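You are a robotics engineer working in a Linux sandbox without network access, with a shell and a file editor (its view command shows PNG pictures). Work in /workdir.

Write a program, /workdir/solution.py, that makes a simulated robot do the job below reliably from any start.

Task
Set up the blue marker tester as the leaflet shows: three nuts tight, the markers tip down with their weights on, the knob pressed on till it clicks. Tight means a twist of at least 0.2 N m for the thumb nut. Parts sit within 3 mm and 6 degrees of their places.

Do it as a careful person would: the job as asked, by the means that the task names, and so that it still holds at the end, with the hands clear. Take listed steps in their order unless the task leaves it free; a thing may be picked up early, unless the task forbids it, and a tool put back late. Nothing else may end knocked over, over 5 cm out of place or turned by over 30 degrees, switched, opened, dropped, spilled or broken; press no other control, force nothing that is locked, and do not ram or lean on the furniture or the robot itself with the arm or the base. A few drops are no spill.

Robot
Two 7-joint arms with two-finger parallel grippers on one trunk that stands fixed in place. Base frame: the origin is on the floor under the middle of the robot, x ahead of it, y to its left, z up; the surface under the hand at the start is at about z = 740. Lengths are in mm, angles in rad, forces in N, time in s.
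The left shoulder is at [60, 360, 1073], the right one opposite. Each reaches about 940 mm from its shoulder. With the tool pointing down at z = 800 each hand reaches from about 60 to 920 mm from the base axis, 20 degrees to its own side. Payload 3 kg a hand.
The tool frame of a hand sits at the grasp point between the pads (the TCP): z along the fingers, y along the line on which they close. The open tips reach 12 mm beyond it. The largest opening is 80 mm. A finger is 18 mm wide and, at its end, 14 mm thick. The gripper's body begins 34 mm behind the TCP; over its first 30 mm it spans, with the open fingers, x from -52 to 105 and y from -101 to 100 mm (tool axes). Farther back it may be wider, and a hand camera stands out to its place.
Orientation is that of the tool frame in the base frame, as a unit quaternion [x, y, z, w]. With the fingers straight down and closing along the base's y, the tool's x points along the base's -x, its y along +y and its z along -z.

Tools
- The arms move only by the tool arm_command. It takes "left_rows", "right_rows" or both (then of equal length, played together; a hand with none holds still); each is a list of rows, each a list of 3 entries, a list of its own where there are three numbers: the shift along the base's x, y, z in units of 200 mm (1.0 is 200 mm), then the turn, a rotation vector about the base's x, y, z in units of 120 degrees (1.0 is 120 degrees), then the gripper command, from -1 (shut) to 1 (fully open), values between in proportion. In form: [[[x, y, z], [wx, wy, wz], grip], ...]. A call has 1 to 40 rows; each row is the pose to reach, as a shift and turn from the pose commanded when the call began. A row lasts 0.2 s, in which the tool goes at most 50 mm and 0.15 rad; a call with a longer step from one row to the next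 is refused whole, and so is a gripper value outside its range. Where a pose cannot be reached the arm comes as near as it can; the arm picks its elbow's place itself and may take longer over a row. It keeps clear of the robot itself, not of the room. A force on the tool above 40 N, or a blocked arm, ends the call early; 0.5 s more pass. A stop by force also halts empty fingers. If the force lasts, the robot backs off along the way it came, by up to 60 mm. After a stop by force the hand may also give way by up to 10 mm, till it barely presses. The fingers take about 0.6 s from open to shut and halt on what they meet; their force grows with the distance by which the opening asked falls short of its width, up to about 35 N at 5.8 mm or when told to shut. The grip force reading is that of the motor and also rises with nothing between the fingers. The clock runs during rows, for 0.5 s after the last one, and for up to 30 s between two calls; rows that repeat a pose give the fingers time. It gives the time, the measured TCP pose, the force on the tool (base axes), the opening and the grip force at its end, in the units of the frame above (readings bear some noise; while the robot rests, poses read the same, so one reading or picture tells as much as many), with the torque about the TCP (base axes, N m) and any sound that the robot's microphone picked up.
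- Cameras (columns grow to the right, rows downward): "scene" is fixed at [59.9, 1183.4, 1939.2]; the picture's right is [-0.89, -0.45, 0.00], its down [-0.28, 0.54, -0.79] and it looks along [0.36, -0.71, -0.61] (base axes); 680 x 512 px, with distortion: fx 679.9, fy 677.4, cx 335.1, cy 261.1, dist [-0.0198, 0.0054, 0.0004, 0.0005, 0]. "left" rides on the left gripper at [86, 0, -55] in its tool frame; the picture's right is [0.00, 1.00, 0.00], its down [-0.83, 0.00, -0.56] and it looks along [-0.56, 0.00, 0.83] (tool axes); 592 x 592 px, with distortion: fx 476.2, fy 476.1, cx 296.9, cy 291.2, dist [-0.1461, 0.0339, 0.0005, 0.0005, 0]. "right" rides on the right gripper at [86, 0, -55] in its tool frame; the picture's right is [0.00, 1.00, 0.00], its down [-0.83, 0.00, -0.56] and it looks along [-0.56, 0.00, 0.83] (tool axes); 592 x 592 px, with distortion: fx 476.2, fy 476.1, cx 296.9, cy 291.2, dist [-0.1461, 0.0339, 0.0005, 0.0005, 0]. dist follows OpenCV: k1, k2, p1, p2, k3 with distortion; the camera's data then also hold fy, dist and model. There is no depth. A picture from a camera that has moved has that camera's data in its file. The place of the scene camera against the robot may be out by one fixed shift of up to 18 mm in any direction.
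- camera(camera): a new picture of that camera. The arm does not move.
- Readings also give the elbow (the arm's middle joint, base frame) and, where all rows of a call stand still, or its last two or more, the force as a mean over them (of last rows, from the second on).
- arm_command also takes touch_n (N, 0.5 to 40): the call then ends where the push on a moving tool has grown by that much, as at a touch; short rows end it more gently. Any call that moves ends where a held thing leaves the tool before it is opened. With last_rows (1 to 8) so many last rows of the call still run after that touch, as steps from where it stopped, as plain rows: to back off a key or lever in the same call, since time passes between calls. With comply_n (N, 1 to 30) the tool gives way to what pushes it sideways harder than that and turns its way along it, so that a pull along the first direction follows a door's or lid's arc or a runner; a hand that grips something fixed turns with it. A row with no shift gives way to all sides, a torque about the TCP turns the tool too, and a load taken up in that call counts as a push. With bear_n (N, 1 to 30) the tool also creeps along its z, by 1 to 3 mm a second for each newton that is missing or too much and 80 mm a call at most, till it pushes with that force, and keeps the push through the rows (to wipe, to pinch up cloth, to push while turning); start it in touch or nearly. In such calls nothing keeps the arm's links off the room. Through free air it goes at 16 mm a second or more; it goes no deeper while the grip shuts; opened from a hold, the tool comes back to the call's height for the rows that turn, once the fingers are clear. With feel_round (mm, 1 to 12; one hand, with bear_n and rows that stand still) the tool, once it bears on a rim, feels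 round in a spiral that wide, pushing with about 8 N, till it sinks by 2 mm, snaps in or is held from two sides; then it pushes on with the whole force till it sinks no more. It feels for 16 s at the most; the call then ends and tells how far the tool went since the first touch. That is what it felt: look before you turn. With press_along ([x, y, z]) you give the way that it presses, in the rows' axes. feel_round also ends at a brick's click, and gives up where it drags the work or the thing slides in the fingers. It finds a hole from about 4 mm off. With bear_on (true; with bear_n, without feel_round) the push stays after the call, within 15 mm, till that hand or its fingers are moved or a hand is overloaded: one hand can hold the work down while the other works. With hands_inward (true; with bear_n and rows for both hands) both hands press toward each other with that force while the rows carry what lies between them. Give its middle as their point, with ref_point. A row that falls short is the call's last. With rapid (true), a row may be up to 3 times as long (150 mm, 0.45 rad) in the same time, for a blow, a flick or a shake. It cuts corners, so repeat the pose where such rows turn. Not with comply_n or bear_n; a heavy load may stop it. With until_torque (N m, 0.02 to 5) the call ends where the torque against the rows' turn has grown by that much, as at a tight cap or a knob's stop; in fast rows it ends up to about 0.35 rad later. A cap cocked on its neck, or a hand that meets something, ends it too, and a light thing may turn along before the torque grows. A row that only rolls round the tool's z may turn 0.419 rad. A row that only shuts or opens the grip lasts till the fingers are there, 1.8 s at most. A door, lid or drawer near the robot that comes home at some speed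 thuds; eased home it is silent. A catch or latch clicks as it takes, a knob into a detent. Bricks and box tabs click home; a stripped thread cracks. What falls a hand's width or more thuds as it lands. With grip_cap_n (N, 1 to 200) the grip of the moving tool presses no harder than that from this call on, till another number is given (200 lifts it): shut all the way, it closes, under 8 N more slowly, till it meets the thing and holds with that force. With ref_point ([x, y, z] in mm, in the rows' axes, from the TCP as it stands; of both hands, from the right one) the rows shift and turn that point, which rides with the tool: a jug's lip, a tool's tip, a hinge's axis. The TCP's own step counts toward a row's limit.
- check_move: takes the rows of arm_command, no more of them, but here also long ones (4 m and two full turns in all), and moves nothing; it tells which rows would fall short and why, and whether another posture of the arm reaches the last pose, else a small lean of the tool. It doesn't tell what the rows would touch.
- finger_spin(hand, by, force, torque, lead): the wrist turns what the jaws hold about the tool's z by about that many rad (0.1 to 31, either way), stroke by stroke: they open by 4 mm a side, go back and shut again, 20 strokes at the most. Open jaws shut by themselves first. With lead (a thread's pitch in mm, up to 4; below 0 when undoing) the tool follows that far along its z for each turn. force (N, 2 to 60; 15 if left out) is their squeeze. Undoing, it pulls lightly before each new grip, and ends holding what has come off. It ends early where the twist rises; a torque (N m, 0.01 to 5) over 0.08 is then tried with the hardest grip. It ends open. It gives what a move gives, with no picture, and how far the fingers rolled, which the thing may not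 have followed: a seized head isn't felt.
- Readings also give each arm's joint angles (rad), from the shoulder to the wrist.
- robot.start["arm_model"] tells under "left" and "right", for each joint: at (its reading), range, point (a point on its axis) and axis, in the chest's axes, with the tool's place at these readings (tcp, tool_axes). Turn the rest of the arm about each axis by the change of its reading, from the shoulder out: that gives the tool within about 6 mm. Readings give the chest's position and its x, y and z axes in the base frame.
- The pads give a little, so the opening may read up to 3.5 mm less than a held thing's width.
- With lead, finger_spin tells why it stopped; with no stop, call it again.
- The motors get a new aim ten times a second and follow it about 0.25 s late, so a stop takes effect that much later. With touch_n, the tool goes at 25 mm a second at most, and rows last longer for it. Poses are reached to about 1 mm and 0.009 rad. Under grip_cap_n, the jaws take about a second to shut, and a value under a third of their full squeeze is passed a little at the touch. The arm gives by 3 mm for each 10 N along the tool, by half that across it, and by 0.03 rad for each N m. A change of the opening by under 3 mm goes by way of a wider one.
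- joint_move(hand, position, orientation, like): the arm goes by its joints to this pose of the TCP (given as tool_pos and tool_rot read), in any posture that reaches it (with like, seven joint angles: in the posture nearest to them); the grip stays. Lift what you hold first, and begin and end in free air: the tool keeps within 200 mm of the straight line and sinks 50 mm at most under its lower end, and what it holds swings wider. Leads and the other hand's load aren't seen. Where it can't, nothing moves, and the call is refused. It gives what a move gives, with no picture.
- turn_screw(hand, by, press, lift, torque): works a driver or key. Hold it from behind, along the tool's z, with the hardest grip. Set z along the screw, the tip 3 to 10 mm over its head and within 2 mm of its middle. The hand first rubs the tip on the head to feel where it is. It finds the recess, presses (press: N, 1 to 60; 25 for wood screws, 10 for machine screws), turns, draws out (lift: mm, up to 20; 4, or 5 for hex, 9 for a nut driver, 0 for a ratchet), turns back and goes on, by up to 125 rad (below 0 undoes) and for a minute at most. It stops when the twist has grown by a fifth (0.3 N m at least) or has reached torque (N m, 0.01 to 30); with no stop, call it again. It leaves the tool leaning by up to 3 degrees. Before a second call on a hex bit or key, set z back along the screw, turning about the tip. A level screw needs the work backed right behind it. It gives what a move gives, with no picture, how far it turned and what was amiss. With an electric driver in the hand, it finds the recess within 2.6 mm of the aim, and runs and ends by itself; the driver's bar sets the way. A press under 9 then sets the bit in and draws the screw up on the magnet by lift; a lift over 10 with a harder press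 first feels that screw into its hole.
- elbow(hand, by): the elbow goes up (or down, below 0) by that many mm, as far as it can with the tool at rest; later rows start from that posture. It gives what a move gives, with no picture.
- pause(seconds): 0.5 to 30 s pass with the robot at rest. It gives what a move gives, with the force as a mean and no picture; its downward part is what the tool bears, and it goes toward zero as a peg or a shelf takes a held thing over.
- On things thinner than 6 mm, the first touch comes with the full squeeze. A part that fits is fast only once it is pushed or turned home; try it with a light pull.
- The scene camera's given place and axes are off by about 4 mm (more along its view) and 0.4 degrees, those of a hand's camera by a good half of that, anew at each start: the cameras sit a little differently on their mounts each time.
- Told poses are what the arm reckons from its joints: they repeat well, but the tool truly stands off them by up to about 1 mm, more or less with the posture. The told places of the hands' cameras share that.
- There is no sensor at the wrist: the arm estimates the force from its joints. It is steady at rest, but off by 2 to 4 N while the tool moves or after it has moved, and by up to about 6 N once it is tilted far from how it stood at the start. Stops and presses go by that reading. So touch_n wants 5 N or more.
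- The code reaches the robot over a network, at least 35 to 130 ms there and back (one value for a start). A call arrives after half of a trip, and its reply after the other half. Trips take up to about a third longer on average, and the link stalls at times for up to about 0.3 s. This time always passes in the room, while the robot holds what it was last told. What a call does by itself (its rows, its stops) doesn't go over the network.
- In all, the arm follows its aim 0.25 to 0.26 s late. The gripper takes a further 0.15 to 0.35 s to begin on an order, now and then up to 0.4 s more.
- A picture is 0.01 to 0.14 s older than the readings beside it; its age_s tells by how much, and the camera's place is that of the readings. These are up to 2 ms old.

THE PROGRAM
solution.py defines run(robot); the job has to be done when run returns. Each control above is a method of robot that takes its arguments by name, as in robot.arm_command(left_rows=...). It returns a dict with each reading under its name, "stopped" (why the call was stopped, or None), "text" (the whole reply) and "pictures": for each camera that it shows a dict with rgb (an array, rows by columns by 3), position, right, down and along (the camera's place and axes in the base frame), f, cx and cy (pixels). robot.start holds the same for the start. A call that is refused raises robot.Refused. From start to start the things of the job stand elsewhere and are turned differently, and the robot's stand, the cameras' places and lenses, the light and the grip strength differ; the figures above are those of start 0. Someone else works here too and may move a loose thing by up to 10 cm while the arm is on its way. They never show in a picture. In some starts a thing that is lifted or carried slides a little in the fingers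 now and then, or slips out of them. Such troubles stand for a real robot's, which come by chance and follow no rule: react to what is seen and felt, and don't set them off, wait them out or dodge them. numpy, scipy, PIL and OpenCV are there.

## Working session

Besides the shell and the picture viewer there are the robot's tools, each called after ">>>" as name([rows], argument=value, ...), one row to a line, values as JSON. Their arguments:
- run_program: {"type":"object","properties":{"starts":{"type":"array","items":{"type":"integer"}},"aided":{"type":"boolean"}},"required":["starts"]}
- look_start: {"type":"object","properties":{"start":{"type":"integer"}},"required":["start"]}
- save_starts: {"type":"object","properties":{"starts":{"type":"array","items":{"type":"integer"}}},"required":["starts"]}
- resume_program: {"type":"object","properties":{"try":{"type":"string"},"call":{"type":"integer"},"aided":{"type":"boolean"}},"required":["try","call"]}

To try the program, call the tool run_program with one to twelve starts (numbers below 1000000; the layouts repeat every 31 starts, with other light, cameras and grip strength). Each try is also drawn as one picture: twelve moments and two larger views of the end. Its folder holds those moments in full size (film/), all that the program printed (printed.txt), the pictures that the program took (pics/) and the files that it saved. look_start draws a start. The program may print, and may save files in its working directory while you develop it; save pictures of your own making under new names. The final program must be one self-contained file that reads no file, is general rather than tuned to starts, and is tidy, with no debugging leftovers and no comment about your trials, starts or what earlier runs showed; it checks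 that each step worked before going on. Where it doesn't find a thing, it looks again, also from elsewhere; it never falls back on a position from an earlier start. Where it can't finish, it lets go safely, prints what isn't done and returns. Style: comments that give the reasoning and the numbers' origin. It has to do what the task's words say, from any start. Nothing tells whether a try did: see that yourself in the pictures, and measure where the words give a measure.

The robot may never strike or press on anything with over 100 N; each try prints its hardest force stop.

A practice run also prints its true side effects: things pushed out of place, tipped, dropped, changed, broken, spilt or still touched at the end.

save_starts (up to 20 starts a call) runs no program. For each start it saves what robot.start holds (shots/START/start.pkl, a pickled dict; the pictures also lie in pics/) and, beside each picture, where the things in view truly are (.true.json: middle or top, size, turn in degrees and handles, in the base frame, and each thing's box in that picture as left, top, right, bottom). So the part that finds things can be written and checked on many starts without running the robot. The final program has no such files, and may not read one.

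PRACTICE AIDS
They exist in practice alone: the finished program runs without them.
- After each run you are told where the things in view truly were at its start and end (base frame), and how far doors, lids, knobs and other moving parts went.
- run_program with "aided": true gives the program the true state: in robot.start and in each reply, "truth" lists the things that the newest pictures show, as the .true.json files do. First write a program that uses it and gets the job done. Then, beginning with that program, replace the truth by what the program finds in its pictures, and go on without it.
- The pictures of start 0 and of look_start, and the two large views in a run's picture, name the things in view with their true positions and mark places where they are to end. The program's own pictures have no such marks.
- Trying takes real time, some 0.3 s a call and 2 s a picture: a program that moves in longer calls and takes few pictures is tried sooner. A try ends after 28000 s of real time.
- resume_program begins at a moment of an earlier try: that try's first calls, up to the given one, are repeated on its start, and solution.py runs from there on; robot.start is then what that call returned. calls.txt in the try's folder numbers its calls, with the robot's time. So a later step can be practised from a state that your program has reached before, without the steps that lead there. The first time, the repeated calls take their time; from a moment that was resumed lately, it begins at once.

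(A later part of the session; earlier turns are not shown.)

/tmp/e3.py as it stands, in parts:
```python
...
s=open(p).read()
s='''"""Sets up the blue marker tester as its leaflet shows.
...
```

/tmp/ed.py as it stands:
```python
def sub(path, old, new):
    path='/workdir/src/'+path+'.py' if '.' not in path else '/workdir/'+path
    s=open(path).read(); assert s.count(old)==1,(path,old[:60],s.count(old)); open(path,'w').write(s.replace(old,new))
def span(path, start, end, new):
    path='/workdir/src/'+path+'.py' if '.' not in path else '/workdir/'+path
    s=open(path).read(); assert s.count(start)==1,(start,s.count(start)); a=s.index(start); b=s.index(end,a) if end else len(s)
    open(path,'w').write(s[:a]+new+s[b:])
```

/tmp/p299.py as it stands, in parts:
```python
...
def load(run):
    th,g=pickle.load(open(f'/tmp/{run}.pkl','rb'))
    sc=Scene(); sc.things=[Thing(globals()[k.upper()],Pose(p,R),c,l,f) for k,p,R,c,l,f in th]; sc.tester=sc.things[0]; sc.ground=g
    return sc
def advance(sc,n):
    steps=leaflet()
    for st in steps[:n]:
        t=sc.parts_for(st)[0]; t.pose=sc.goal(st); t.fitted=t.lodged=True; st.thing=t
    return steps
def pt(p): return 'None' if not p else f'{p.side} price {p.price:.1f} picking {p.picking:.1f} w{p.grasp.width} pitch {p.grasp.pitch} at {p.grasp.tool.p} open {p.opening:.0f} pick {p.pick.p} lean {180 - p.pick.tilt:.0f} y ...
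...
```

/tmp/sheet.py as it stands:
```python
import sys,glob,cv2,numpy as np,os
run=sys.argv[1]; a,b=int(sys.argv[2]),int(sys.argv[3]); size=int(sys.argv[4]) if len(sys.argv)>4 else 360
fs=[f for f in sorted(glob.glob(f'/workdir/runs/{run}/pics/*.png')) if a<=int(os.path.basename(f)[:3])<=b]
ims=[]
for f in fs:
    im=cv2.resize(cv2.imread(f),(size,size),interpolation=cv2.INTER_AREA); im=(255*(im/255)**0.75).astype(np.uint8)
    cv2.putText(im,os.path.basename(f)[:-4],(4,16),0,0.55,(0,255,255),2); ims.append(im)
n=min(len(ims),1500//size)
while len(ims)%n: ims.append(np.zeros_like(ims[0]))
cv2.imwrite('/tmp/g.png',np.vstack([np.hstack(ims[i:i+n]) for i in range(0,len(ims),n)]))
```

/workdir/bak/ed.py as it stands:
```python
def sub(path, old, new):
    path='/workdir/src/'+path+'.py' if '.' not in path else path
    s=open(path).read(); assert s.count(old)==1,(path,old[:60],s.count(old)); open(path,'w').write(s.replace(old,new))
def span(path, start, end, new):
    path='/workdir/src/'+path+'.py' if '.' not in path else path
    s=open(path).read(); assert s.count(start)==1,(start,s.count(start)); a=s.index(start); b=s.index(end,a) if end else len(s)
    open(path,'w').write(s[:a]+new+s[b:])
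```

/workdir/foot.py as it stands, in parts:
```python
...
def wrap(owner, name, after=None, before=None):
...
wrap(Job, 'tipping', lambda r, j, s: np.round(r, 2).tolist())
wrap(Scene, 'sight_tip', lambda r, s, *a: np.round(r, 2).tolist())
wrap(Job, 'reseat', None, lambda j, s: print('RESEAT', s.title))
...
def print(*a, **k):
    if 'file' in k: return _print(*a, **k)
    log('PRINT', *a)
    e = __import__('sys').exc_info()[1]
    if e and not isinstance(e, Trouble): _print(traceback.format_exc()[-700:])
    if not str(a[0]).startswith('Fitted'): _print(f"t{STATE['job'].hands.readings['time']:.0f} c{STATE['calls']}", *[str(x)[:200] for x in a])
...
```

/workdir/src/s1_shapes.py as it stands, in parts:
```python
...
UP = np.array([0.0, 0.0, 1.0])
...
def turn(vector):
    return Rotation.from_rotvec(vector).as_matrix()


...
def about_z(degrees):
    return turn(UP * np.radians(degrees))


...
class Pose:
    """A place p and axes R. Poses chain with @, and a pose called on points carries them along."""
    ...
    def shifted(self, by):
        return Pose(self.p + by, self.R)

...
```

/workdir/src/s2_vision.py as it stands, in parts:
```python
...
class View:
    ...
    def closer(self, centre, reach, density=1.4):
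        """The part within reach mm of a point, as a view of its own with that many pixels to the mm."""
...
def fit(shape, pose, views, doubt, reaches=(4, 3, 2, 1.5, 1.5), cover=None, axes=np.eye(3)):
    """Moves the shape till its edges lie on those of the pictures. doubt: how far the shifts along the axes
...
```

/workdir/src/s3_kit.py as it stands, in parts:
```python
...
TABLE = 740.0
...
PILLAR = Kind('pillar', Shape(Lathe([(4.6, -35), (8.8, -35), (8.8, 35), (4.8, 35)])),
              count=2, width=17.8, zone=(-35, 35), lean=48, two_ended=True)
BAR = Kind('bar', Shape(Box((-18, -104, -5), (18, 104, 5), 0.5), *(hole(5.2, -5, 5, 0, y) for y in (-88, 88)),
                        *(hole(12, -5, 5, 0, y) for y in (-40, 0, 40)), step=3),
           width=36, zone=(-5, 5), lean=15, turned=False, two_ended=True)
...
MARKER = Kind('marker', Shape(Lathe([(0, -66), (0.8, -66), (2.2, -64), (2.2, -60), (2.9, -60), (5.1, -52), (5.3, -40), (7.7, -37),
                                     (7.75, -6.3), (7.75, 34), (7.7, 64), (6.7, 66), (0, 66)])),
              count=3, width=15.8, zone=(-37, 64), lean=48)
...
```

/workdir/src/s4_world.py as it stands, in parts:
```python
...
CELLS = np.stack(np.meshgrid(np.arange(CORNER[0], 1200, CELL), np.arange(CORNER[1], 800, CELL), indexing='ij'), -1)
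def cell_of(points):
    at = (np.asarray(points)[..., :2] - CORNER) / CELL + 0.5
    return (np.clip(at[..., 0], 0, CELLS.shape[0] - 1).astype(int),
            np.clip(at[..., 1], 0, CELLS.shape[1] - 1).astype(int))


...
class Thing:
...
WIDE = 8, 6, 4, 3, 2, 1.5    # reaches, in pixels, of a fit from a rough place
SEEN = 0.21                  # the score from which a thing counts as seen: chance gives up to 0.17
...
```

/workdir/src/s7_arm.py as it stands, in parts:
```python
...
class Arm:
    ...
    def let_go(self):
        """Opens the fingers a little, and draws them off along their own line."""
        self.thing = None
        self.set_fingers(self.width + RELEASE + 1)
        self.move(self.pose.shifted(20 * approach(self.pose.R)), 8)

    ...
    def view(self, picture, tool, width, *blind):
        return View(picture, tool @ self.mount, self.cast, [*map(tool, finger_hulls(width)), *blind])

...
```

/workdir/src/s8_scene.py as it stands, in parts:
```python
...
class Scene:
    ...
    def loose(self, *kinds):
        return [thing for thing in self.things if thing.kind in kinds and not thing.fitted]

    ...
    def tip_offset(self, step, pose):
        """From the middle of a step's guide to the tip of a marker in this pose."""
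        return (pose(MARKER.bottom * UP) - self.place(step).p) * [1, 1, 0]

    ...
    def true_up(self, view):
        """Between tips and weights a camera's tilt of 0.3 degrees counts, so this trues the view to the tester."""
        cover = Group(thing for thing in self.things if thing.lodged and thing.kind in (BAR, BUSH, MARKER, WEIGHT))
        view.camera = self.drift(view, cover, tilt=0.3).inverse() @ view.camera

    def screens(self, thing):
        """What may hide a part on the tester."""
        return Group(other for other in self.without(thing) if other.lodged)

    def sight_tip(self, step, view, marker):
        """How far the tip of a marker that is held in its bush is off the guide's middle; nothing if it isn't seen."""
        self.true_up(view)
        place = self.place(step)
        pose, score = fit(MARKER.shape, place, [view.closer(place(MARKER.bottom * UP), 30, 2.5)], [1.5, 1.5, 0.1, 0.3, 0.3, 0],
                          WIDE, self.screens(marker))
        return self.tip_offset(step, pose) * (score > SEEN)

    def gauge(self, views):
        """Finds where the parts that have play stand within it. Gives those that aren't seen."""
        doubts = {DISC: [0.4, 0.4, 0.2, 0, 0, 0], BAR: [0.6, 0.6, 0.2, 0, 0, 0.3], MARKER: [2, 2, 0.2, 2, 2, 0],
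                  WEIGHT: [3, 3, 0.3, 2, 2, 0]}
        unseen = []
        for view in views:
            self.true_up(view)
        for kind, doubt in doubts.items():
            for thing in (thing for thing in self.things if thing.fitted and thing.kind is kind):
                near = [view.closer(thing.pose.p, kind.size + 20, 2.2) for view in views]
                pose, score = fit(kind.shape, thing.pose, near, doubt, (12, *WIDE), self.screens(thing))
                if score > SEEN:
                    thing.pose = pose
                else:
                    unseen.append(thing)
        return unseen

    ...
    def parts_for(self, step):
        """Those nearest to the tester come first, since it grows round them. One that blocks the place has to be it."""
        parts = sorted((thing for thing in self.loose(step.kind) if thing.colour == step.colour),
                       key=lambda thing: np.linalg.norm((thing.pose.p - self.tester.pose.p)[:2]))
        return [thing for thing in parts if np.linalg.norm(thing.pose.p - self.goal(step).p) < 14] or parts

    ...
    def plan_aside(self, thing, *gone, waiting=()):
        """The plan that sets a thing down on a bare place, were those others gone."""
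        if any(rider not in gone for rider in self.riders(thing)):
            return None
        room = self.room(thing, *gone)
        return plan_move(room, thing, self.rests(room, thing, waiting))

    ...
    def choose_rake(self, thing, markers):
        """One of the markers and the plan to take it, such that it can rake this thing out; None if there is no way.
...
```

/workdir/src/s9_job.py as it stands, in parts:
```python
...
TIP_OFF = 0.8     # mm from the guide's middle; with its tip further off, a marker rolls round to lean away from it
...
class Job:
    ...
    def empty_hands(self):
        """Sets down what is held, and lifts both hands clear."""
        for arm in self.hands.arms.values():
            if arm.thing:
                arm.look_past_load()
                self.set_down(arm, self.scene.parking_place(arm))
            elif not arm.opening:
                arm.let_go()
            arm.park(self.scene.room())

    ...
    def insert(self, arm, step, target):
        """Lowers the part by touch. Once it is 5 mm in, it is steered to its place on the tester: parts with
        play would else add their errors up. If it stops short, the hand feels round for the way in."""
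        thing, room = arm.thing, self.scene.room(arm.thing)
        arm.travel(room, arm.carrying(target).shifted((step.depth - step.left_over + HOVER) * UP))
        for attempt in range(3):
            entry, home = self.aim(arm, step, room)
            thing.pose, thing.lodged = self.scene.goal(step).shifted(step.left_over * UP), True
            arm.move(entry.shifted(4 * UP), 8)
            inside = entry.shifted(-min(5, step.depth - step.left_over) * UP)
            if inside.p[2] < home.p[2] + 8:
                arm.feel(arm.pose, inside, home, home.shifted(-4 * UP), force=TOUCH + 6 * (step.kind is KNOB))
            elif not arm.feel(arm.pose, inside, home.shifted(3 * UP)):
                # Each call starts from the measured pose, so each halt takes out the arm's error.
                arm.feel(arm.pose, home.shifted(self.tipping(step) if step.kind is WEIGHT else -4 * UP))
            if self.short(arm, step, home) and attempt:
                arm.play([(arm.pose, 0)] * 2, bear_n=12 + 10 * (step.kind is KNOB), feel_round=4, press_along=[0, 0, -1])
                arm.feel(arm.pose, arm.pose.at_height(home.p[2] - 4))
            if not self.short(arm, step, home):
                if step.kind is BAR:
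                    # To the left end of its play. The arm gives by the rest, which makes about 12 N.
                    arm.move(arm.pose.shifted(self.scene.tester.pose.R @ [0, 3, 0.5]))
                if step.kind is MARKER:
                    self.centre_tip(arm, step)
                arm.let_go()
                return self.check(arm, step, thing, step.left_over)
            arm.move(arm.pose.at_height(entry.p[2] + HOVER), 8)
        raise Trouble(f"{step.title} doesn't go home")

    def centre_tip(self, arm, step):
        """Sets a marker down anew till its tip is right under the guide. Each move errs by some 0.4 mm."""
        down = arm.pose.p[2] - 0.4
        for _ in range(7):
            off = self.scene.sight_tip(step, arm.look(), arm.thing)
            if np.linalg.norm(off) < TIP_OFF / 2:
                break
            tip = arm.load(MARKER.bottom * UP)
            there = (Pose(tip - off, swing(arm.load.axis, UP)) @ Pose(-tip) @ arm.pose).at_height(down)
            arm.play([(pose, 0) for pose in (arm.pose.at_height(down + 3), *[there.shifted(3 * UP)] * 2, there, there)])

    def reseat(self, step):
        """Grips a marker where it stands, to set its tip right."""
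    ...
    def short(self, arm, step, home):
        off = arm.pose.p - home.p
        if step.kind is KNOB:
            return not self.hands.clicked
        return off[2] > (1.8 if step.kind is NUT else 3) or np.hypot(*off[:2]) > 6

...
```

```bash
cd /workdir; export OMP_NUM_THREADS=1; cat > /tmp/e8.py <<'EOF'
exec(open('/tmp/ed.py').read())
span('s8_scene','    def sight_tip(','    def gauge(','''    def sight_tip(self, step, view, marker):
        """How far the tip of a held marker is off the guide's middle: nothing if the tip is hidden, and
        None if the marker isn't in its bush at all."""
        self.true_up(view)
        place, cover = self.place(step), self.screens(marker)
        pose, score = fit(MARKER.shape, place, [view.closer(place(MARKER.bottom * UP), 30, 2.5)], [1.5, 1.5, 0.1, 0.3, 0.3, 0],
                          WIDE, cover)
        if score > SEEN:
            return self.tip_offset(step, pose)
        whole = view.closer(place.p, MARKER.size + 20, 2.2)
        return np.zeros(3) if fit(MARKER.shape, place, [whole], [1.5, 1.5, 0.5, 1.5, 1.5, 0], (12, *WIDE), cover)[1] > SEEN else None

''')
sub('s9_job','''            if not self.short(arm, step, home):
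                if step.kind is BAR:''','''            if not self.short(arm, step, home) and (step.kind is not MARKER or self.centre_tip(arm, step)):
                if step.kind is BAR:''')
sub('s9_job','''                if step.kind is MARKER:
                    self.centre_tip(arm, step)
                arm.let_go()
''','''                arm.let_go()
''')
sub('s9_job','''        """Sets a marker down anew till its tip is right under the guide. Each move errs by some 0.4 mm."""''',
'''        """Sets a marker down anew till its tip is right under the guide; each move errs by some 0.4 mm.
        Tells whether it is in its bush, since one that has missed the bar goes down just as freely."""''')
sub('s9_job','''            if np.linalg.norm(off) < TIP_OFF / 2:
                break
''','''            if off is None or np.linalg.norm(off) < TIP_OFF / 2:
                break
''')
sub('s9_job','''*[there.shifted(3 * UP)] * 2, there, there)])
''','''*[there.shifted(3 * UP)] * 2, there, there)])
        return off is not None
''')
sub('foot.py',"wrap(Scene, 'sight_tip', lambda r, s, *a: np.round(r, 2).tolist())","wrap(Scene, 'sight_tip', lambda r, s, *a: r is not None and np.round(r, 2).tolist())")
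EOF
python /tmp/e8.py; cat > /tmp/k1.py <<'EOF'
import sys,re; sys.path.insert(0,'/tmp')
from p299 import *
Thing.rolls=property(lambda s: s.kind in (PILLAR,MARKER) and 45<s.pose.tilt<135)
n=int(sys.argv[1])
sc=load('048_start306'); steps=advance(sc,n); m=sc.parts_for(steps[n])[0]
print('leaflet edge',[ (y,CELLS[np.argmax(sc.ground[320:,cell_of([0,y])[1]]>TABLE)+320,0,0]) for y in (-250,-140,-30,50)])
others=[t for t in sc.loose(MARKER) if t is not m] or [s.thing for s in steps[12:n]]
for x,y,z,yaw,tilt in [(850,-150,748,101,90),(860,-100,748,90,90),(855,-230,748,80,90),(855,-20,748,90,90),(865,70,748,90,90),(770,-10,748,0,90),(725,-10,748,5,90),(783,80,758,90,90),(740,60,758,0,90),(730,40,763,30,90),(690,-120,788,90,90),(740,-60,788,10,90),(750,-270,748,0,90),(820,-275,748,20,90)]:
    m.pose=Pose([x,y,z],about_z(yaw)@turn([0,np.radians(tilt),0])); t0=time.time()
    p=sc.plan_aside(m); q=sc.choose_rake(m,others) if not p or p.picking>14 else '-'
    print(n,x,y,yaw,pt(p)[:50],'| rake',q if q in ('-',None) else q[1].side,round(time.time()-t0,1),flush=True)
EOF
(timeout 250 python /tmp/k1.py 12 > /tmp/ka.txt 2>&1 &); timeout 250 python /tmp/k1.py 14; sleep 5; cat /tmp/ka.txt
```

```text
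leaflet edge [(-250, np.float64(878.0)), (-140, np.float64(878.0)), (-30, np.float64(878.0)), (50, np.float64(880.0))]
14 850 -150 101 None | rake None 2.8
14 860 -100 90 None | rake None 2.4
14 855 -230 80 None | rake right 1.4
14 855 -20 90 None | rake None 4.7
14 865 70 90 None | rake left 1.2
14 770 -10 0 None | rake right 1.5
14 725 -10 5 None | rake right 1.9
14 783 80 90 None | rake left 1.5
14 740 60 0 left price 3.6 picking 0.8 w15.8 pitch -108 at [-8 | rake - 0.6
14 730 40 30 right price 6.6 picking 2.6 w15.8 pitch -108 at [  | rake - 1.0
14 690 -120 90 None | rake None 3.7
14 740 -60 10 None | rake None 3.5
14 750 -270 0 None | rake right 1.4
14 820 -275 20 None | rake None 1.8
leaflet edge [(-250, np.float64(878.0)), (-140, np.float64(878.0)), (-30, np.float64(878.0)), (50, np.float64(880.0))]
12 850 -150 101 None | rake None 2.6
12 860 -100 90 None | rake right 2.2
12 855 -230 80 None | rake right 0.8
12 855 -20 90 None | rake right 2.3
12 865 70 90 None | rake left 1.1
12 770 -10 0 None | rake right 1.5
12 725 -10 5 None | rake right 1.8
12 783 80 90 None | rake left 1.4
12 740 60 0 left price 3.6 picking 0.8 w15.8 pitch -108 at [-8 | rake - 0.6
12 730 40 30 right price 6.6 picking 2.6 w15.8 pitch -108 at [  | rake - 0.9
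12 690 -120 90 None | rake None 3.4
12 740 -60 10 None | rake None 3.4
12 750 -270 0 None | rake right 1.3
12 820 -275 20 None | rake None 1.8
```

```bash
cd /workdir; export OMP_NUM_THREADS=1; sed -n 1,20p src/s5_search.py; grep -n "def identify" -A28 src/s5_search.py; grep -n "def guesses\|def candidates\|def grid" src/s5_search.py; grep -n "rolls" src/*.py | cut -c1-150; grep -l "marker .*T9[0-9]\|marker .*T8[0-9]" runs/0[34]*/log.txt | head -20; python /tmp/sheet.py 048_start306 759 763 480
```

```text
# ---------------------------------------------------------------- finding parts

CHANCE = 0.33  # how well an edge of a wrong guess matches a cluttered picture


def sphere_of_axes(step=15):
    axes = []
    for tilt in np.radians(np.arange(0, 181, step)):
        for a in np.linspace(0, 2 * np.pi, max(1, round(360 / step * np.sin(tilt))), endpoint=False):
            axes.append([np.sin(tilt) * np.cos(a), np.sin(tilt) * np.sin(a), np.cos(tilt)])
    return np.array(axes)


AXES = sphere_of_axes()
# A long part stands or lies about level, and its heading has to be tried more finely.
LONG_AXES = np.array([UP, *(axis for axis in sphere_of_axes(4.5) if abs(axis[2]) < 0.1)])


172:    def identify(self, kind, reach, expected=None):
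173-        """The best pose of a part of this kind here, and its worth, to which the right colour adds up to 40.
174-        A pose that points as the expected one does is favoured, and half as much one that is end for end."""
175-        def favour(pose):
176-            angle = 90 if expected is None else degrees_between(pose.axis, expected.axis)
177-            return 25 * (angle < 15) + 13 * (angle > 165)
178-
179-        guesses = self.guesses(kind, reach) + ([] if expected is None else [expected, expected @ Pose(R=DOWN)])
180-        found = [(self.worth(kind, pose), pose) for guess in guesses for pose in self.variants(kind, guess)]
181-        worth, pose = max(found, key=lambda entry: entry[0] + favour(entry[1]))
182-        return worth + 80 * (min(self.tone_share(kind.tone, pose, kind), 0.7) - 0.2), pose
183-
184-
185-SURE, LIKELY = 55, 20  # worths at which a part is taken at once, and for want of a better one
186-
187-
188-def haunted(ghosts, kind, pose):
189-    return any(ghost.kind is kind and np.linalg.norm(ghost.pose.p - pose.p) < 12 for ghost in ghosts)
190-
191-
192-def find_parts(views, known, ground, wanted, ghosts):
193-    """Looks for a part of each kind in the list. Those that are sure go first, since what they explain
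194-    brings their neighbours out. ghosts: places where a closer look has found nothing; they come last."""
195-    zone = ~grown(ground > TABLE, 5)
196-    wanted, found, tried = list(wanted), [], {}
197-    while wanted:
198-        things = known + found
199-        relief = Relief(ground, things)
200-        offers = []
109:    def guesses(self, kind, reach, count=6):
src/s4_world.py:34:    def rolls(self):
src/s6_plan.py:432:        self.spine = thing.pose.axis[:2] * (kind.top - kind.width / 2) * thing.rolls
src/s6_plan.py:434:        self.ways = np.array([about_z(heading + angle)[:2, 0] for angle in range(0, 360, 90 if thing.rolls else 15)])
src/s7_arm.py:6:ROW_ROLL = 0.4                  # the same for a row that only rolls about the fingers
src/s8_scene.py:143:        if thing.lodged or thing.kind not in SMALL_KINDS and not thing.rolls:
src/s8_scene.py:281:        if plan and (plan.price < 2 * DEAR or thing.rolls and plan.picking < DEAR):
src/s8_scene.py:298:        if not (thing.kind in SMALL_KINDS or thing.rolls) or self.riders(thing):
src/s9_job.py:14:TIP_OFF = 0.8     # mm from the guide's middle; with its tip further off, a marker rolls round to lean away from it
runs/037_start13/log.txt
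runs/038_start22/log.txt
runs/041_start129/log.txt
runs/041_start137/log.txt
runs/041_start141/log.txt
runs/044_start143/log.txt
```

View /tmp/g.png

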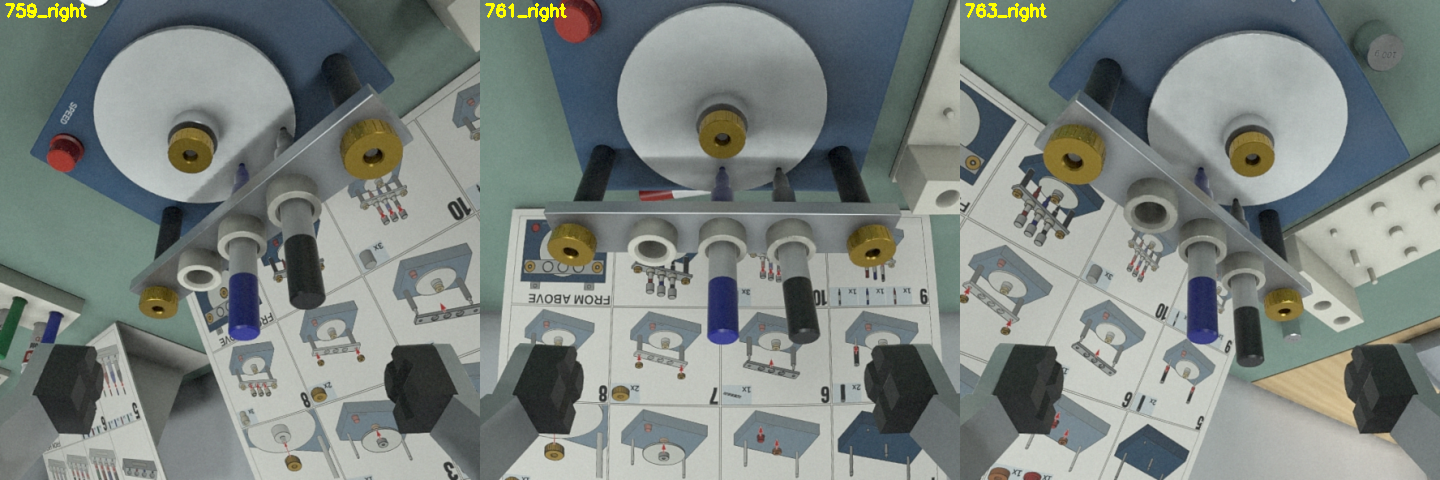

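```bash
cd /workdir && cat build.sh && wc -l src/* solution.py && diff <(cat bak/src_1345/*.py 2>/dev/null || cat bak/src_1345/*) <(cat src/*.py 2>/dev/null || cat src/*) | head -200
```

```text
#!/bin/sh
# ./build.sh -> with the logging footer; ./build.sh final -> without
cd /workdir
cat src/s*.py > solution.py
[ "$1" = final ] || cat foot.py >> solution.py
python -c "import ast;ast.parse(open('/workdir/solution.py').read())" && wc -l solution.py
   205 src/s1_shapes.py
   203 src/s2_vision.py
   181 src/s3_kit.py
   153 src/s4_world.py
   280 src/s5_search.py
   500 src/s6_plan.py
   246 src/s7_arm.py
   340 src/s8_scene.py
   423 src/s9_job.py
  2514 solution.py
  5045 total
1226a1227
>     width: float  # between the pads
1231c1232
<     """Ways to pinch a part across its axis, the surest first: those in which the pads cover much of it."""
---
>     """Ways to pinch a part, the surest first: those across its axis in which the pads cover much of it."""
1261c1262,1269
<                 found.append(Grasp(across @ tool, pitch, 6 * (1 - min(covered / min(high - low, 15), 1)) ** 1.5 + lever / 10))
---
>                 price = 6 * (1 - min(covered / min(high - low, 15), 1)) ** 1.5 + lever / 10
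>                 found.append(Grasp(across @ tool, pitch, price, kind.width))
>     if kind is PILLAR:
>         # One that lies in a gap leaves no room at its sides, but the fingers just span its length. They
>         # may come a little askew, and with only 4 mm of the pads on its ends.
>         for askew, aside, over in itertools.product((0, -7, 7, -12, 12), (0, -4, 4), (5.2, 9, 13.5)):
>             R = turn([0, np.pi / 2, 0]) @ DOWN @ about_z(90 + askew)
>             found.append(Grasp(Pose(R @ [aside, 0, -over], R), 90, 2 + (over + abs(aside) + abs(askew)) / 2, high - low))
1319c1327
<         picking, pick, opening = room.cheapest(side, *picks, kind.width, kind.width + np.array([14, 7]), bound - places[2].min())
---
>         picking, pick, opening = room.cheapest(side, *picks, grasp.width, grasp.width + np.array([14, 7]), bound - places[2].min())
1321c1329
<             placing, place, _ = room.cheapest(side, *places, kind.width, [kind.width + RELEASE], bound - picking)
---
>             placing, place, _ = room.cheapest(side, *places, grasp.width, [grasp.width + RELEASE], bound - picking)
1617c1625
<         if self.thing and ('left the tool' in (stop or '') or not self.grips(self.thing.kind)):
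---
>         if self.thing and ('left the tool' in (stop or '') or not self.grips(self.grasp.width)):
1624c1632
<     def grips(self, kind):
---
>     def grips(self, width):
1626c1634
<         return kind.width - 4.5 < self.width < kind.width + 3
---
>         return width - 4.5 < self.width < width + 3
1732a1741,1745
>         # A large part that is held by the pads' corners sits up to 2 degrees askew, which takes its middle sideways.
>         sideways, askew = (0.15 + np.linalg.norm(self.held.p) / 70, 1.5) if kind in LARGE_KINDS else (0.15, 0.4)
>         if kind in LARGE_KINDS:
>             poses.append(fit(kind.shape, self.load, [view], [3, sideways, 3, 2, 3, 2], (20, 14, *WIDE), axes=axes)[0])
>             prices.append(0.12)
1735c1748
<             poses.append(fit(kind.shape, start, [view], [1.5, 0.15, 2, 0.4, 3, 0.4], WIDE, axes=axes)[0])
---
>             poses.append(fit(kind.shape, start, [view], [1.5, sideways, 2, askew, 3, askew], WIDE, axes=axes)[0])
1941c1954,1955
<         """How far the tip of a marker that is held in its bush is off the guide's middle; nothing if it isn't seen."""
---
>         """How far the tip of a held marker is off the guide's middle: nothing if the tip is hidden, and
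>         None if the marker isn't in its bush at all."""
1943c1957
<         place = self.place(step)
---
>         place, cover = self.place(step), self.screens(marker)
1945,1946c1959,1963
<                           WIDE, self.screens(marker))
<         return self.tip_offset(step, pose) * (score > SEEN)
---
>                           WIDE, cover)
>         if score > SEEN:
>             return self.tip_offset(step, pose)
>         whole = view.closer(place.p, MARKER.size + 20, 2.2)
>         return np.zeros(3) if fit(MARKER.shape, place, [whole], [1.5, 1.5, 0.5, 1.5, 1.5, 0], (12, *WIDE), cover)[1] > SEEN else None
2021c2038
<                                             kind.width, [kind.width + RELEASE], bound)
---
>                                             arm.grasp.width, [arm.grasp.width + RELEASE], bound)
2032c2049
<         if plan and plan.price < 2 * DEAR:
---
>         if plan and (plan.price < 2 * DEAR or thing.rolls and plan.picking < DEAR):
2270c2287
<         if not same or room.sinking(arm.side, pick.p[None], pick.R[None], kind.width, plan.opening)[0, 0] > 0.5:
---
>         if not same or room.sinking(arm.side, pick.p[None], pick.R[None], plan.grasp.width, plan.opening)[0, 0] > 0.5:
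2277c2294
<         if not arm.grips(kind):
---
>         if not arm.grips(plan.grasp.width):
2418c2435
<             if not self.short(arm, step, home):
---
>             if not self.short(arm, step, home) and (step.kind is not MARKER or self.centre_tip(arm, step)):
2422,2423d2438
<                 if step.kind is MARKER:
<                     self.centre_tip(arm, step)
2430c2445,2446
<         """Sets a marker down anew till its tip is right under the guide. Each move errs by some 0.4 mm."""
---
>         """Sets a marker down anew till its tip is right under the guide; each move errs by some 0.4 mm.
>         Tells whether it is in its bush, since one that has missed the bar goes down just as freely."""
2434c2450
<             if np.linalg.norm(off) < TIP_OFF / 2:
---
>             if off is None or np.linalg.norm(off) < TIP_OFF / 2:
2438a2455
>         return off is not None
2485c2502
<         if not arm.grips(NUT):
---
>         if not arm.grips(NUT.width):
```

```bash
cd /workdir && cat src/s9_job.py
```

```text
# ---------------------------------------------------------------- the job

# The survey: where the left and the right camera go, from the tester's middle, and the hands' yaw and
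# pitch. From 400 mm over the mat each place is seen twice or more; the last two stops look straight
# down into the gap behind the tester.
SURVEY = (((-270, 400), (-270, 20), 0, 18), ((-270, 200), (-270, -200), 0, 18),
          ((-90, 170), (-70, -220), 0, 15), ((-70, 400), (-90, 20), 0, 15),
          ((110, 380), (110, 20), 180, 34), ((110, 170), (110, -190), 180, 34))
SURVEY_SHIFTS = (0, 0), (-25, -50), (20, 50), (-40, 20), (10, -90)  # so that no survey repeats the last
HOVER = 18      # mm over a mouth from which the camera sees past the held part
TIGHT = 0.2     # N m, as the task asks
TIP_OFF = 0.8     # mm from the guide's middle; with its tip further off, a marker rolls round to lean away from it
MOST_FAILURES = 12  # of one step


class Job:
    def __init__(self, robot):
        self.hands, self.scene, self.steps = Hands(robot), Scene(), leaflet()
        self.surveys, self.exact = 0, False

    @property
    def undone(self):
        return [step for step in self.steps if not step.thing]

    def work(self):
        """Whatever goes wrong, the answer is the same: empty the hands, look at everything again, go on."""
        while self.undone and self.undone[0].failures < MOST_FAILURES:
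            try:
                self.empty_hands()
                self.survey()
                # What can't be got out early may come free once more parts are off the table.
                for thing in self.scene.urgent(self.undone) if self.undone[0].failures < MOST_FAILURES / 3 else ():
                    self.get_out(thing)
                for _, alike in itertools.groupby(self.undone, key=lambda step: step.kind):
                    for i, step in enumerate(alike):
                        if not i and step.kind in (MARKER, WEIGHT):
                            self.inspect()
                        self.perform(step)
                self.exact = self.inspect()
            except (Trouble, ValueError, LookupError, StopIteration) as trouble:
                # The latter kinds come of pictures in which nothing of what was sought shows.
                print(f'Looking again: {trouble}.')
                for step in self.undone[:1]:
                    step.failures += 1

    def empty_hands(self):
        """Sets down what is held, and lifts both hands clear."""
        for arm in self.hands.arms.values():
            if arm.thing:
                arm.look_past_load()
                self.set_down(arm, self.scene.parking_place(arm))
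            elif not arm.opening:
                arm.let_go()
            arm.park(self.scene.room())

    def finish(self):
        """Leaves the hands empty and clear. What can't be taken to a bare place is lowered where it is."""
        for attempt in range(4):
            with contextlib.suppress(Trouble):
                for arm in self.hands.arms.values():
                    if arm.thing and attempt > 1:
                        arm.feel(arm.pose, arm.pose.at_height(TABLE))
                        arm.let_go()
                return self.empty_hands()

    # ---- looking

    def rough_centre(self):
        """The tester is the one large blue thing in the first pictures."""
        if self.scene.tester:
            return self.scene.tester.pose.p[:2]
        views = [View(picture, Pose(picture['position'], np.array([picture[axis] for axis in ('right', 'down', 'along')]).T),
                      colour_cast([picture])) for picture in self.hands.robot.start['pictures'].values()]
        return footprint_matches(TESTER, *blue_maps(views), range(-45, 45, 5))[0].p[:2]

    def survey(self):
        centre = self.rough_centre() + SURVEY_SHIFTS[self.surveys % len(SURVEY_SHIFTS)]
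        self.surveys += 1
        shots = {arm: [] for arm in self.hands.arms.values()}
        for *places, yaw, pitch in SURVEY:
            paths = {arm: arm.leg(arm.pose, looking_from(arm.side, np.r_[centre + at, TABLE + 400], yaw, pitch), opening=80)
                     for arm, at in zip(shots, places)}
            stop = self.hands.drive({arm: rows + rows[-1:] * 2 for arm, rows in paths.items()})
            if stop:
                raise Trouble(f'an arm met something: {stop}')
            for arm in shots:
                shots[arm].append(arm.picture())
        for arm in shots:
            if not arm.mount:
                pictures = [picture for picture, _, _ in shots[arm]]
                arm.mount, arm.cast = true_mount(pictures[:3], arm.width)[0], colour_cast(pictures)
        self.scene.take_stock([arm.view(*shot) for arm in shots for shot in shots[arm]],
                              [step for step in self.undone if step.kind is self.undone[0].kind])

    def examine(self, arm, thing, tool, opening=None, reach=9):
        """Looks at a thing from close by, and gives its pose or None. If it isn't as expected, or
        leans on something, a second picture from another side decides."""
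        scene, views = self.scene.less(arm.thing), []
        room, relief = scene.room(), scene.relief(thing)
        top = thing.pose.p + max(thing.skin(4)[:, 2].max() - thing.pose.p[2] - 20, 0) * UP
        while len(views) < 2:
            arm.travel(room, vantage(room, relief, arm.side, tool, opening or arm.width, top, views, arm.bulk), opening)
            views.append(arm.look_past_load() if arm.thing else arm.look())
            seen = scene.find_again(thing, views, reach)
            if seen and agree(thing.kind, seen, thing.pose, 4) and not leans(seen):
                break
        return seen

    def follow(self, arm, thing, tool, reach=9):
        """Notes where a thing that was just moved has come to."""
        seen = self.examine(arm, thing, tool, reach=reach)
        if not seen:
            raise self.lose(thing)
        thing.pose = seen

    def lose(self, thing):
        self.scene.things.remove(thing)
        self.scene.ghosts.append(thing)
        return Trouble(f'the {thing.kind.name} is not where it was')

    def gauge(self):
        """Looks at the markers from three sides, from so low that their tips show under the bar."""
        scene, centre = self.scene, self.scene.tester.pose([*GUIDES[1], 70])
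        room, views = scene.room(), []
        arm = self.hands.use(nearer_side(centre), room)
        for yaw in -48, 0, 48:
            arm.travel(room, looking_from(arm.side, centre + about_z(yaw) @ [-170, 0, 165], yaw, -14), 80)
            views.append(arm.look())
        unseen = scene.gauge(views)
        for step in self.steps[-3:]:
            if step.thing in unseen:
                step.undo()
                raise Trouble(f'{step.title} is not on its marker')

    def inspect(self):
        """The plays of bar, bush and marker add up at the weights, and if these sit right, so does all that is
        under them. A weight that is nearly 3 mm off is set anew, and a tip that is off is set right beforehand.
        Tells whether all weights are within the 3 mm."""
        scene = self.scene
        # The pictures err by some 0.2 mm, so the limit starts well under 3 mm. A weight that is set anew may
        # come out worse than before, so each round is a little less strict.
        for limit in np.linspace(2.5, 3, 11):
            self.gauge()
            offs = {step: np.linalg.norm(step.thing.pose.p - scene.goal(step).p) for step in self.steps[-3:] if step.thing}
            astray = []
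            for marker, weight in zip(self.steps[-6:-3], self.steps[-3:]):
                tip_off = marker.thing and np.linalg.norm(scene.tip_offset(marker, marker.thing.pose)) > TIP_OFF
                if offs[weight] > limit if weight.thing else tip_off:
                    astray.append((tip_off and marker, weight.thing and weight))
            if not astray or limit == 3:
                return all(off < 3 for off in offs.values())
            for marker, weight in astray:
                if weight:
                    thing = weight.thing
                    weight.undo()
                    if marker and (plan := scene.plan_aside(thing)):
                        self.set_aside(thing, plan)
                if marker:
                    self.reseat(marker)
                if weight:
                    self.perform(weight, anew=True)

    # ---- moving parts

    def take(self, thing, plan, lift=18):
        """Grips a thing and gives the arm; gives None if it lies otherwise than the plan has it."""
        scene, kind = self.scene, thing.kind
        arm = self.hands.use(plan.side, scene.room())
        seen = self.examine(arm, thing, plan.pick, plan.opening)
        if not seen:
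            # A part that a new survey has found again at a doubtful place is tried by touch.
            if not haunted(scene.ghosts, kind, thing.pose):
                raise self.lose(thing)
            seen = thing.pose
        moved, same = change(kind, thing.pose, seen), agree(kind, seen, thing.pose, 6)
        thing.pose, pick, room = seen, moved @ plan.pick, scene.room(thing)
        if not same or room.sinking(arm.side, pick.p[None], pick.R[None], plan.grasp.width, plan.opening)[0, 0] > 0.5:
            return None
        barred, thing.barred = thing.barred, (*thing.barred, (plan.side, plan.grasp.pitch))
        arm.travel(scene.room(), pick.shifted(18 * approach(pick.R) + 10 * UP), plan.opening)
        if arm.land(room, pick) > 3:
            raise Trouble(f'the fingers met something at the {kind.name}')
        arm.set_fingers(0)
        if not arm.grips(plan.grasp.width):
            raise self.lose(thing)
        # The pads centre the part between them and square it up.
        arm.thing, arm.grasp, arm.source, thing.barred = thing, plan.grasp, moved @ plan.source, barred
        arm.held = Pose(arm.pose.inverse()(seen.p) * [1, 0, 1], plan.grasp.tool.R.T)
        arm.move(arm.pose.shifted(lift * approach(pick.R)), 8)
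        return arm

    def set_down(self, arm, target):
        thing = arm.thing
        # The far end of a bar that is held off its middle hangs lower.
        if arm.land(self.scene.room(thing), arm.carrying(target), beyond=3) > 12 + abs(arm.grasp.tool.p[1]) / 3:
            # Till the next survey, a twin of the part stands in for whatever is there.
            self.scene.things.append(Thing(thing.kind, target))
            raise Trouble(f'the place meant for the {thing.kind.name} is taken')
        thing.pose = target if target is arm.source else at_rest(thing.kind, arm.load)
        thing.lodged, thing.barred = False, ()
        arm.let_go()

    def set_aside(self, thing, plan):
        if arm := self.take(thing, plan):
            self.set_down(arm, plan.target)
            thing.moves += 1
            self.follow(arm, thing, arm.pose.shifted(-20 * UP))

    def rake(self, thing, marker, plan):
        """Draws a part out with a marker, stroke by stroke, till a hand can get at it with room to spare."""
        arm = self.take(marker, plan)
        if not arm:
            return
        scene, lender = self.scene.less(marker), next((step for step in self.steps if step.thing is marker), None)
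        if lender:
            lender.undo()
        rake = functools.partial(Rake, scene.relief(thing), arm.side)
        stroke = rake(arm.held, thing).plan()
        for strokes in range(20):
            if not stroke:
                break
            self.follow(arm, thing, stroke[1].shifted(40 * UP), reach=24)
            aside, task = strokes and self.scene.plan_aside(thing), rake(arm.held, thing)
            stroke = None if aside and (aside.picking < 7 or task.arrived) else task.plan()
            if stroke:
                start, end, place = stroke
                arm.travel(scene.room(), start.shifted(38 * UP))
                if not arm.feel(arm.pose, start):
                    arm.feel(start, end)
                    thing.pose, thing.barred = at_rest(thing.kind, Pose([*place, 0], thing.pose.R)), ()
                # Backing off first keeps the marker from dragging the part up with it.
                back = arm.pose.shifted(2 * unit(start.p - end.p))
                arm.feel(arm.pose, back, back.shifted(38 * UP), force=2 * TOUCH)
        arm.look_past_load()
        if lender:
            self.insert(arm, lender, arm.source)
            self.perform(lender)
        else:
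            self.set_down(arm, arm.source)

    def make_way(self, thing):
        """Sets aside the thing or the next one that is in its way. Raking is better than laying markers down.
        If all of these are fitted, one that bears no weight yet is borrowed."""
        found = self.scene.next_aside(thing)
        markers = self.scene.loose(MARKER) or [
            step.thing for step, load in zip(self.steps[-6:-3], self.steps[-3:]) if step.thing and not load.thing]
        if (not found or found[0].kind is MARKER or len(thing.barred) > 1) and (tool := self.scene.choose_rake(thing, markers)):
            self.rake(thing, *tool)
        elif found:
            self.set_aside(*found)
        else:
            thing.barred = ()
            raise Trouble(f'no way to get at the {thing.kind.name}')

    def get_out(self, thing):
        moves = thing.moves
        for _ in range(10):
            if thing.moves == moves:
                self.make_way(thing)

    def fetch(self, step):
        """Gets the step's part into a hand, in a grasp with which it can be fitted."""
        for _ in range(14):
            thing, plan = self.scene.choose(step)
            if not thing:
                raise Trouble(f'no {step.kind.name} is to be seen')
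            if not plan:
                self.make_way(thing)
            elif arm := self.take(thing, plan):
                return arm, plan
        raise Trouble(f'no grasp suits the {step.kind.name}')

    # ---- fitting parts

    def perform(self, step, anew=False):
        thing = None if anew else next(self.parts_for_goal(step), None)
        if not thing:
            arm, plan = self.fetch(step)
            thing = arm.thing
            self.insert(arm, step, plan.target)
        if step.kind is NUT:
            self.check(self.tighten(step, thing), step, thing, 0)
        if step.kind is not WEIGHT:
            thing.pose = self.scene.place(step)
        thing.fitted, thing.lodged, step.thing = True, True, thing
        print(f'Fitted {step.title}.')

    def parts_for_goal(self, step):
        """After trouble, the part may be at its place already."""
        for thing in self.scene.parts_for(step):
            off = thing.pose.p - self.scene.goal(step).p
            if np.hypot(*off[:2]) < step.slack and -3 < off[2] < step.left_over + 2.5 and (self.hands.clicked or step.kind is not KNOB):
                yield thing

    def aim(self, arm, step, room):
        """From the hover, gives the tool poses that have the part upright at the mouth and at the goal."""
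        for _ in range(3):
            goal, mouth = self.scene.sight(step, arm.look_past_load(), arm.thing)
            upright = change(step.kind, arm.load, goal) @ arm.load
            entry = arm.carrying(Pose(mouth - step.kind.bottom * UP, upright.R))
            length, angle = sweep(arm.side, arm.pose, entry.shifted(HOVER * UP))
            if length < 5 and angle < 0.05:
                break
            arm.travel(room, entry.shifted(HOVER * UP))
        return entry, arm.carrying(upright).shifted(step.left_over * UP)

    def insert(self, arm, step, target):
        """Lowers the part by touch. Once it is 5 mm in, it is steered to its place on the tester: parts with
        play would else add their errors up. If it stops short, the hand feels round for the way in."""
        thing, room = arm.thing, self.scene.room(arm.thing)
        arm.travel(room, arm.carrying(target).shifted((step.depth - step.left_over + HOVER) * UP))
        for attempt in range(3):
            entry, home = self.aim(arm, step, room)
            thing.pose, thing.lodged = self.scene.goal(step).shifted(step.left_over * UP), True
            arm.move(entry.shifted(4 * UP), 8)
            inside = entry.shifted(-min(5, step.depth - step.left_over) * UP)
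            if inside.p[2] < home.p[2] + 8:
                arm.feel(arm.pose, inside, home, home.shifted(-4 * UP), force=TOUCH + 6 * (step.kind is KNOB))
            elif not arm.feel(arm.pose, inside, home.shifted(3 * UP)):
                # Each call starts from the measured pose, so each halt takes out the arm's error.
                arm.feel(arm.pose, home.shifted(self.tipping(step) if step.kind is WEIGHT else -4 * UP))
            if self.short(arm, step, home) and attempt:
                arm.play([(arm.pose, 0)] * 2, bear_n=12 + 10 * (step.kind is KNOB), feel_round=4, press_along=[0, 0, -1])
                arm.feel(arm.pose, arm.pose.at_height(home.p[2] - 4))
            if not self.short(arm, step, home) and (step.kind is not MARKER or self.centre_tip(arm, step)):
                if step.kind is BAR:
                    # To the left end of its play. The arm gives by the rest, which makes about 12 N.
                    arm.move(arm.pose.shifted(self.scene.tester.pose.R @ [0, 3, 0.5]))
                arm.let_go()
                return self.check(arm, step, thing, step.left_over)
            arm.move(arm.pose.at_height(entry.p[2] + HOVER), 8)
        raise Trouble(f"{step.title} doesn't go home")

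    def centre_tip(self, arm, step):
        """Sets a marker down anew till its tip is right under the guide; each move errs by some 0.4 mm.
        Tells whether it is in its bush, since one that has missed the bar goes down just as freely."""
        down = arm.pose.p[2] - 0.4
        for _ in range(7):
            off = self.scene.sight_tip(step, arm.look(), arm.thing)
            if off is None or np.linalg.norm(off) < TIP_OFF / 2:
                break
            tip = arm.load(MARKER.bottom * UP)
            there = (Pose(tip - off, swing(arm.load.axis, UP)) @ Pose(-tip) @ arm.pose).at_height(down)
            arm.play([(pose, 0) for pose in (arm.pose.at_height(down + 3), *[there.shifted(3 * UP)] * 2, there, there)])
        return off is not None

    def reseat(self, step):
        """Grips a marker where it stands, to set its tip right."""
        marker = step.thing
        plan = plan_move(self.scene.room(marker), marker, tip_in_view(marker.pose, 60))
        if plan:
            step.undo()
            if arm := self.take(marker, replace(plan, pick=plan.place, opening=MARKER.width + RELEASE), lift=0):
                self.centre_tip(arm, step)
                arm.let_go()
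            self.perform(step)

    def tipping(self, step):
        """From a weight's place to where it is let go, just above its seat: far enough to the side to tip the
        marker over, not so far as to lever its tip. The side is that on which the lean takes it least far off."""
        marker = self.steps[self.steps.index(step) - 3].thing
        guide = self.scene.place(step).p - self.scene.goal(step).p
        return 1.85 * unit(LEVER * self.scene.tip_offset(step, marker.pose) - guide) + 1.2 * UP

    def short(self, arm, step, home):
        off = arm.pose.p - home.p
        if step.kind is KNOB:
            return not self.hands.clicked
        return off[2] > (1.8 if step.kind is NUT else 3) or np.hypot(*off[:2]) > 6

    def check(self, arm, step, thing, height):
        """Looks whether the part, now let go, sits where it should."""
        goal = thing.pose = self.scene.goal(step).shifted(height * UP)
        self.follow(arm, thing, arm.pose.shifted(-20 * UP))
        if not agree(step.kind, thing.pose, goal, step.slack, 6):
            raise Trouble(f"{step.title} doesn't sit right")

    def tighten(self, step, nut):
        """Turns a nut down stroke by stroke, within the angle in which the hand has room."""
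        side, start, degrees = plan_strokes(self.scene.room(nut), self.scene.goal(step))
        if not degrees:
            raise Trouble(f'no room to turn {step.title}')
        arm, wide = self.hands.use(side, self.scene.room()), NUT.width + RELEASE
        seen = self.examine(arm, nut, start, wide)
        if not seen:
            raise self.lose(nut)
        start = start.shifted((seen.p - self.scene.goal(step).p) * [1, 1, 0])
        arm.travel(self.scene.room(), start.shifted(28 * UP), wide)
        if arm.land(self.scene.room(nut), start) > 3:
            raise Trouble(f'the fingers met something at {step.title}')
        arm.set_fingers(0)
        if not arm.grips(NUT.width):
            raise Trouble(f'{step.title} is not on its thread')
        # All but the last tenth of a turn of the thread runs free.
        stroke, free = np.radians(degrees), 2 * np.pi * (step.left_over / PITCH - 0.1)
        if seen.p[2] > self.scene.goal(step).p[2] + step.left_over / 2:
            strokes = int(free / stroke) + 1
            arm.run_down(free / strokes, strokes)
        # The torque that is asked must be met twice, since one reading may be wrong. Two more strokes
        # then add a margin, as far as the pads hold.
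        met = 0
        for _ in range(int(free / min(stroke, np.pi / 2)) + 4):
            met += arm.twist(min(stroke, np.pi / 2), TIGHT)
            if met == 2:
                for _ in range(2):
                    arm.twist(min(stroke, 1.1), TIGHT + 0.15)
                arm.let_go()
                return arm
        raise Trouble(f"{step.title} doesn't get tight")


def run(robot):
    job = Job(robot)
    try:
        job.work()
    finally:
        job.finish()
        if job.undone:
            print('Not done: ' + ', '.join(step.title for step in job.undone) + '.')
        else:
            print('The tester is set up.' if job.exact else 'All is fitted, but a weight may be over 3 mm off its place.')
```

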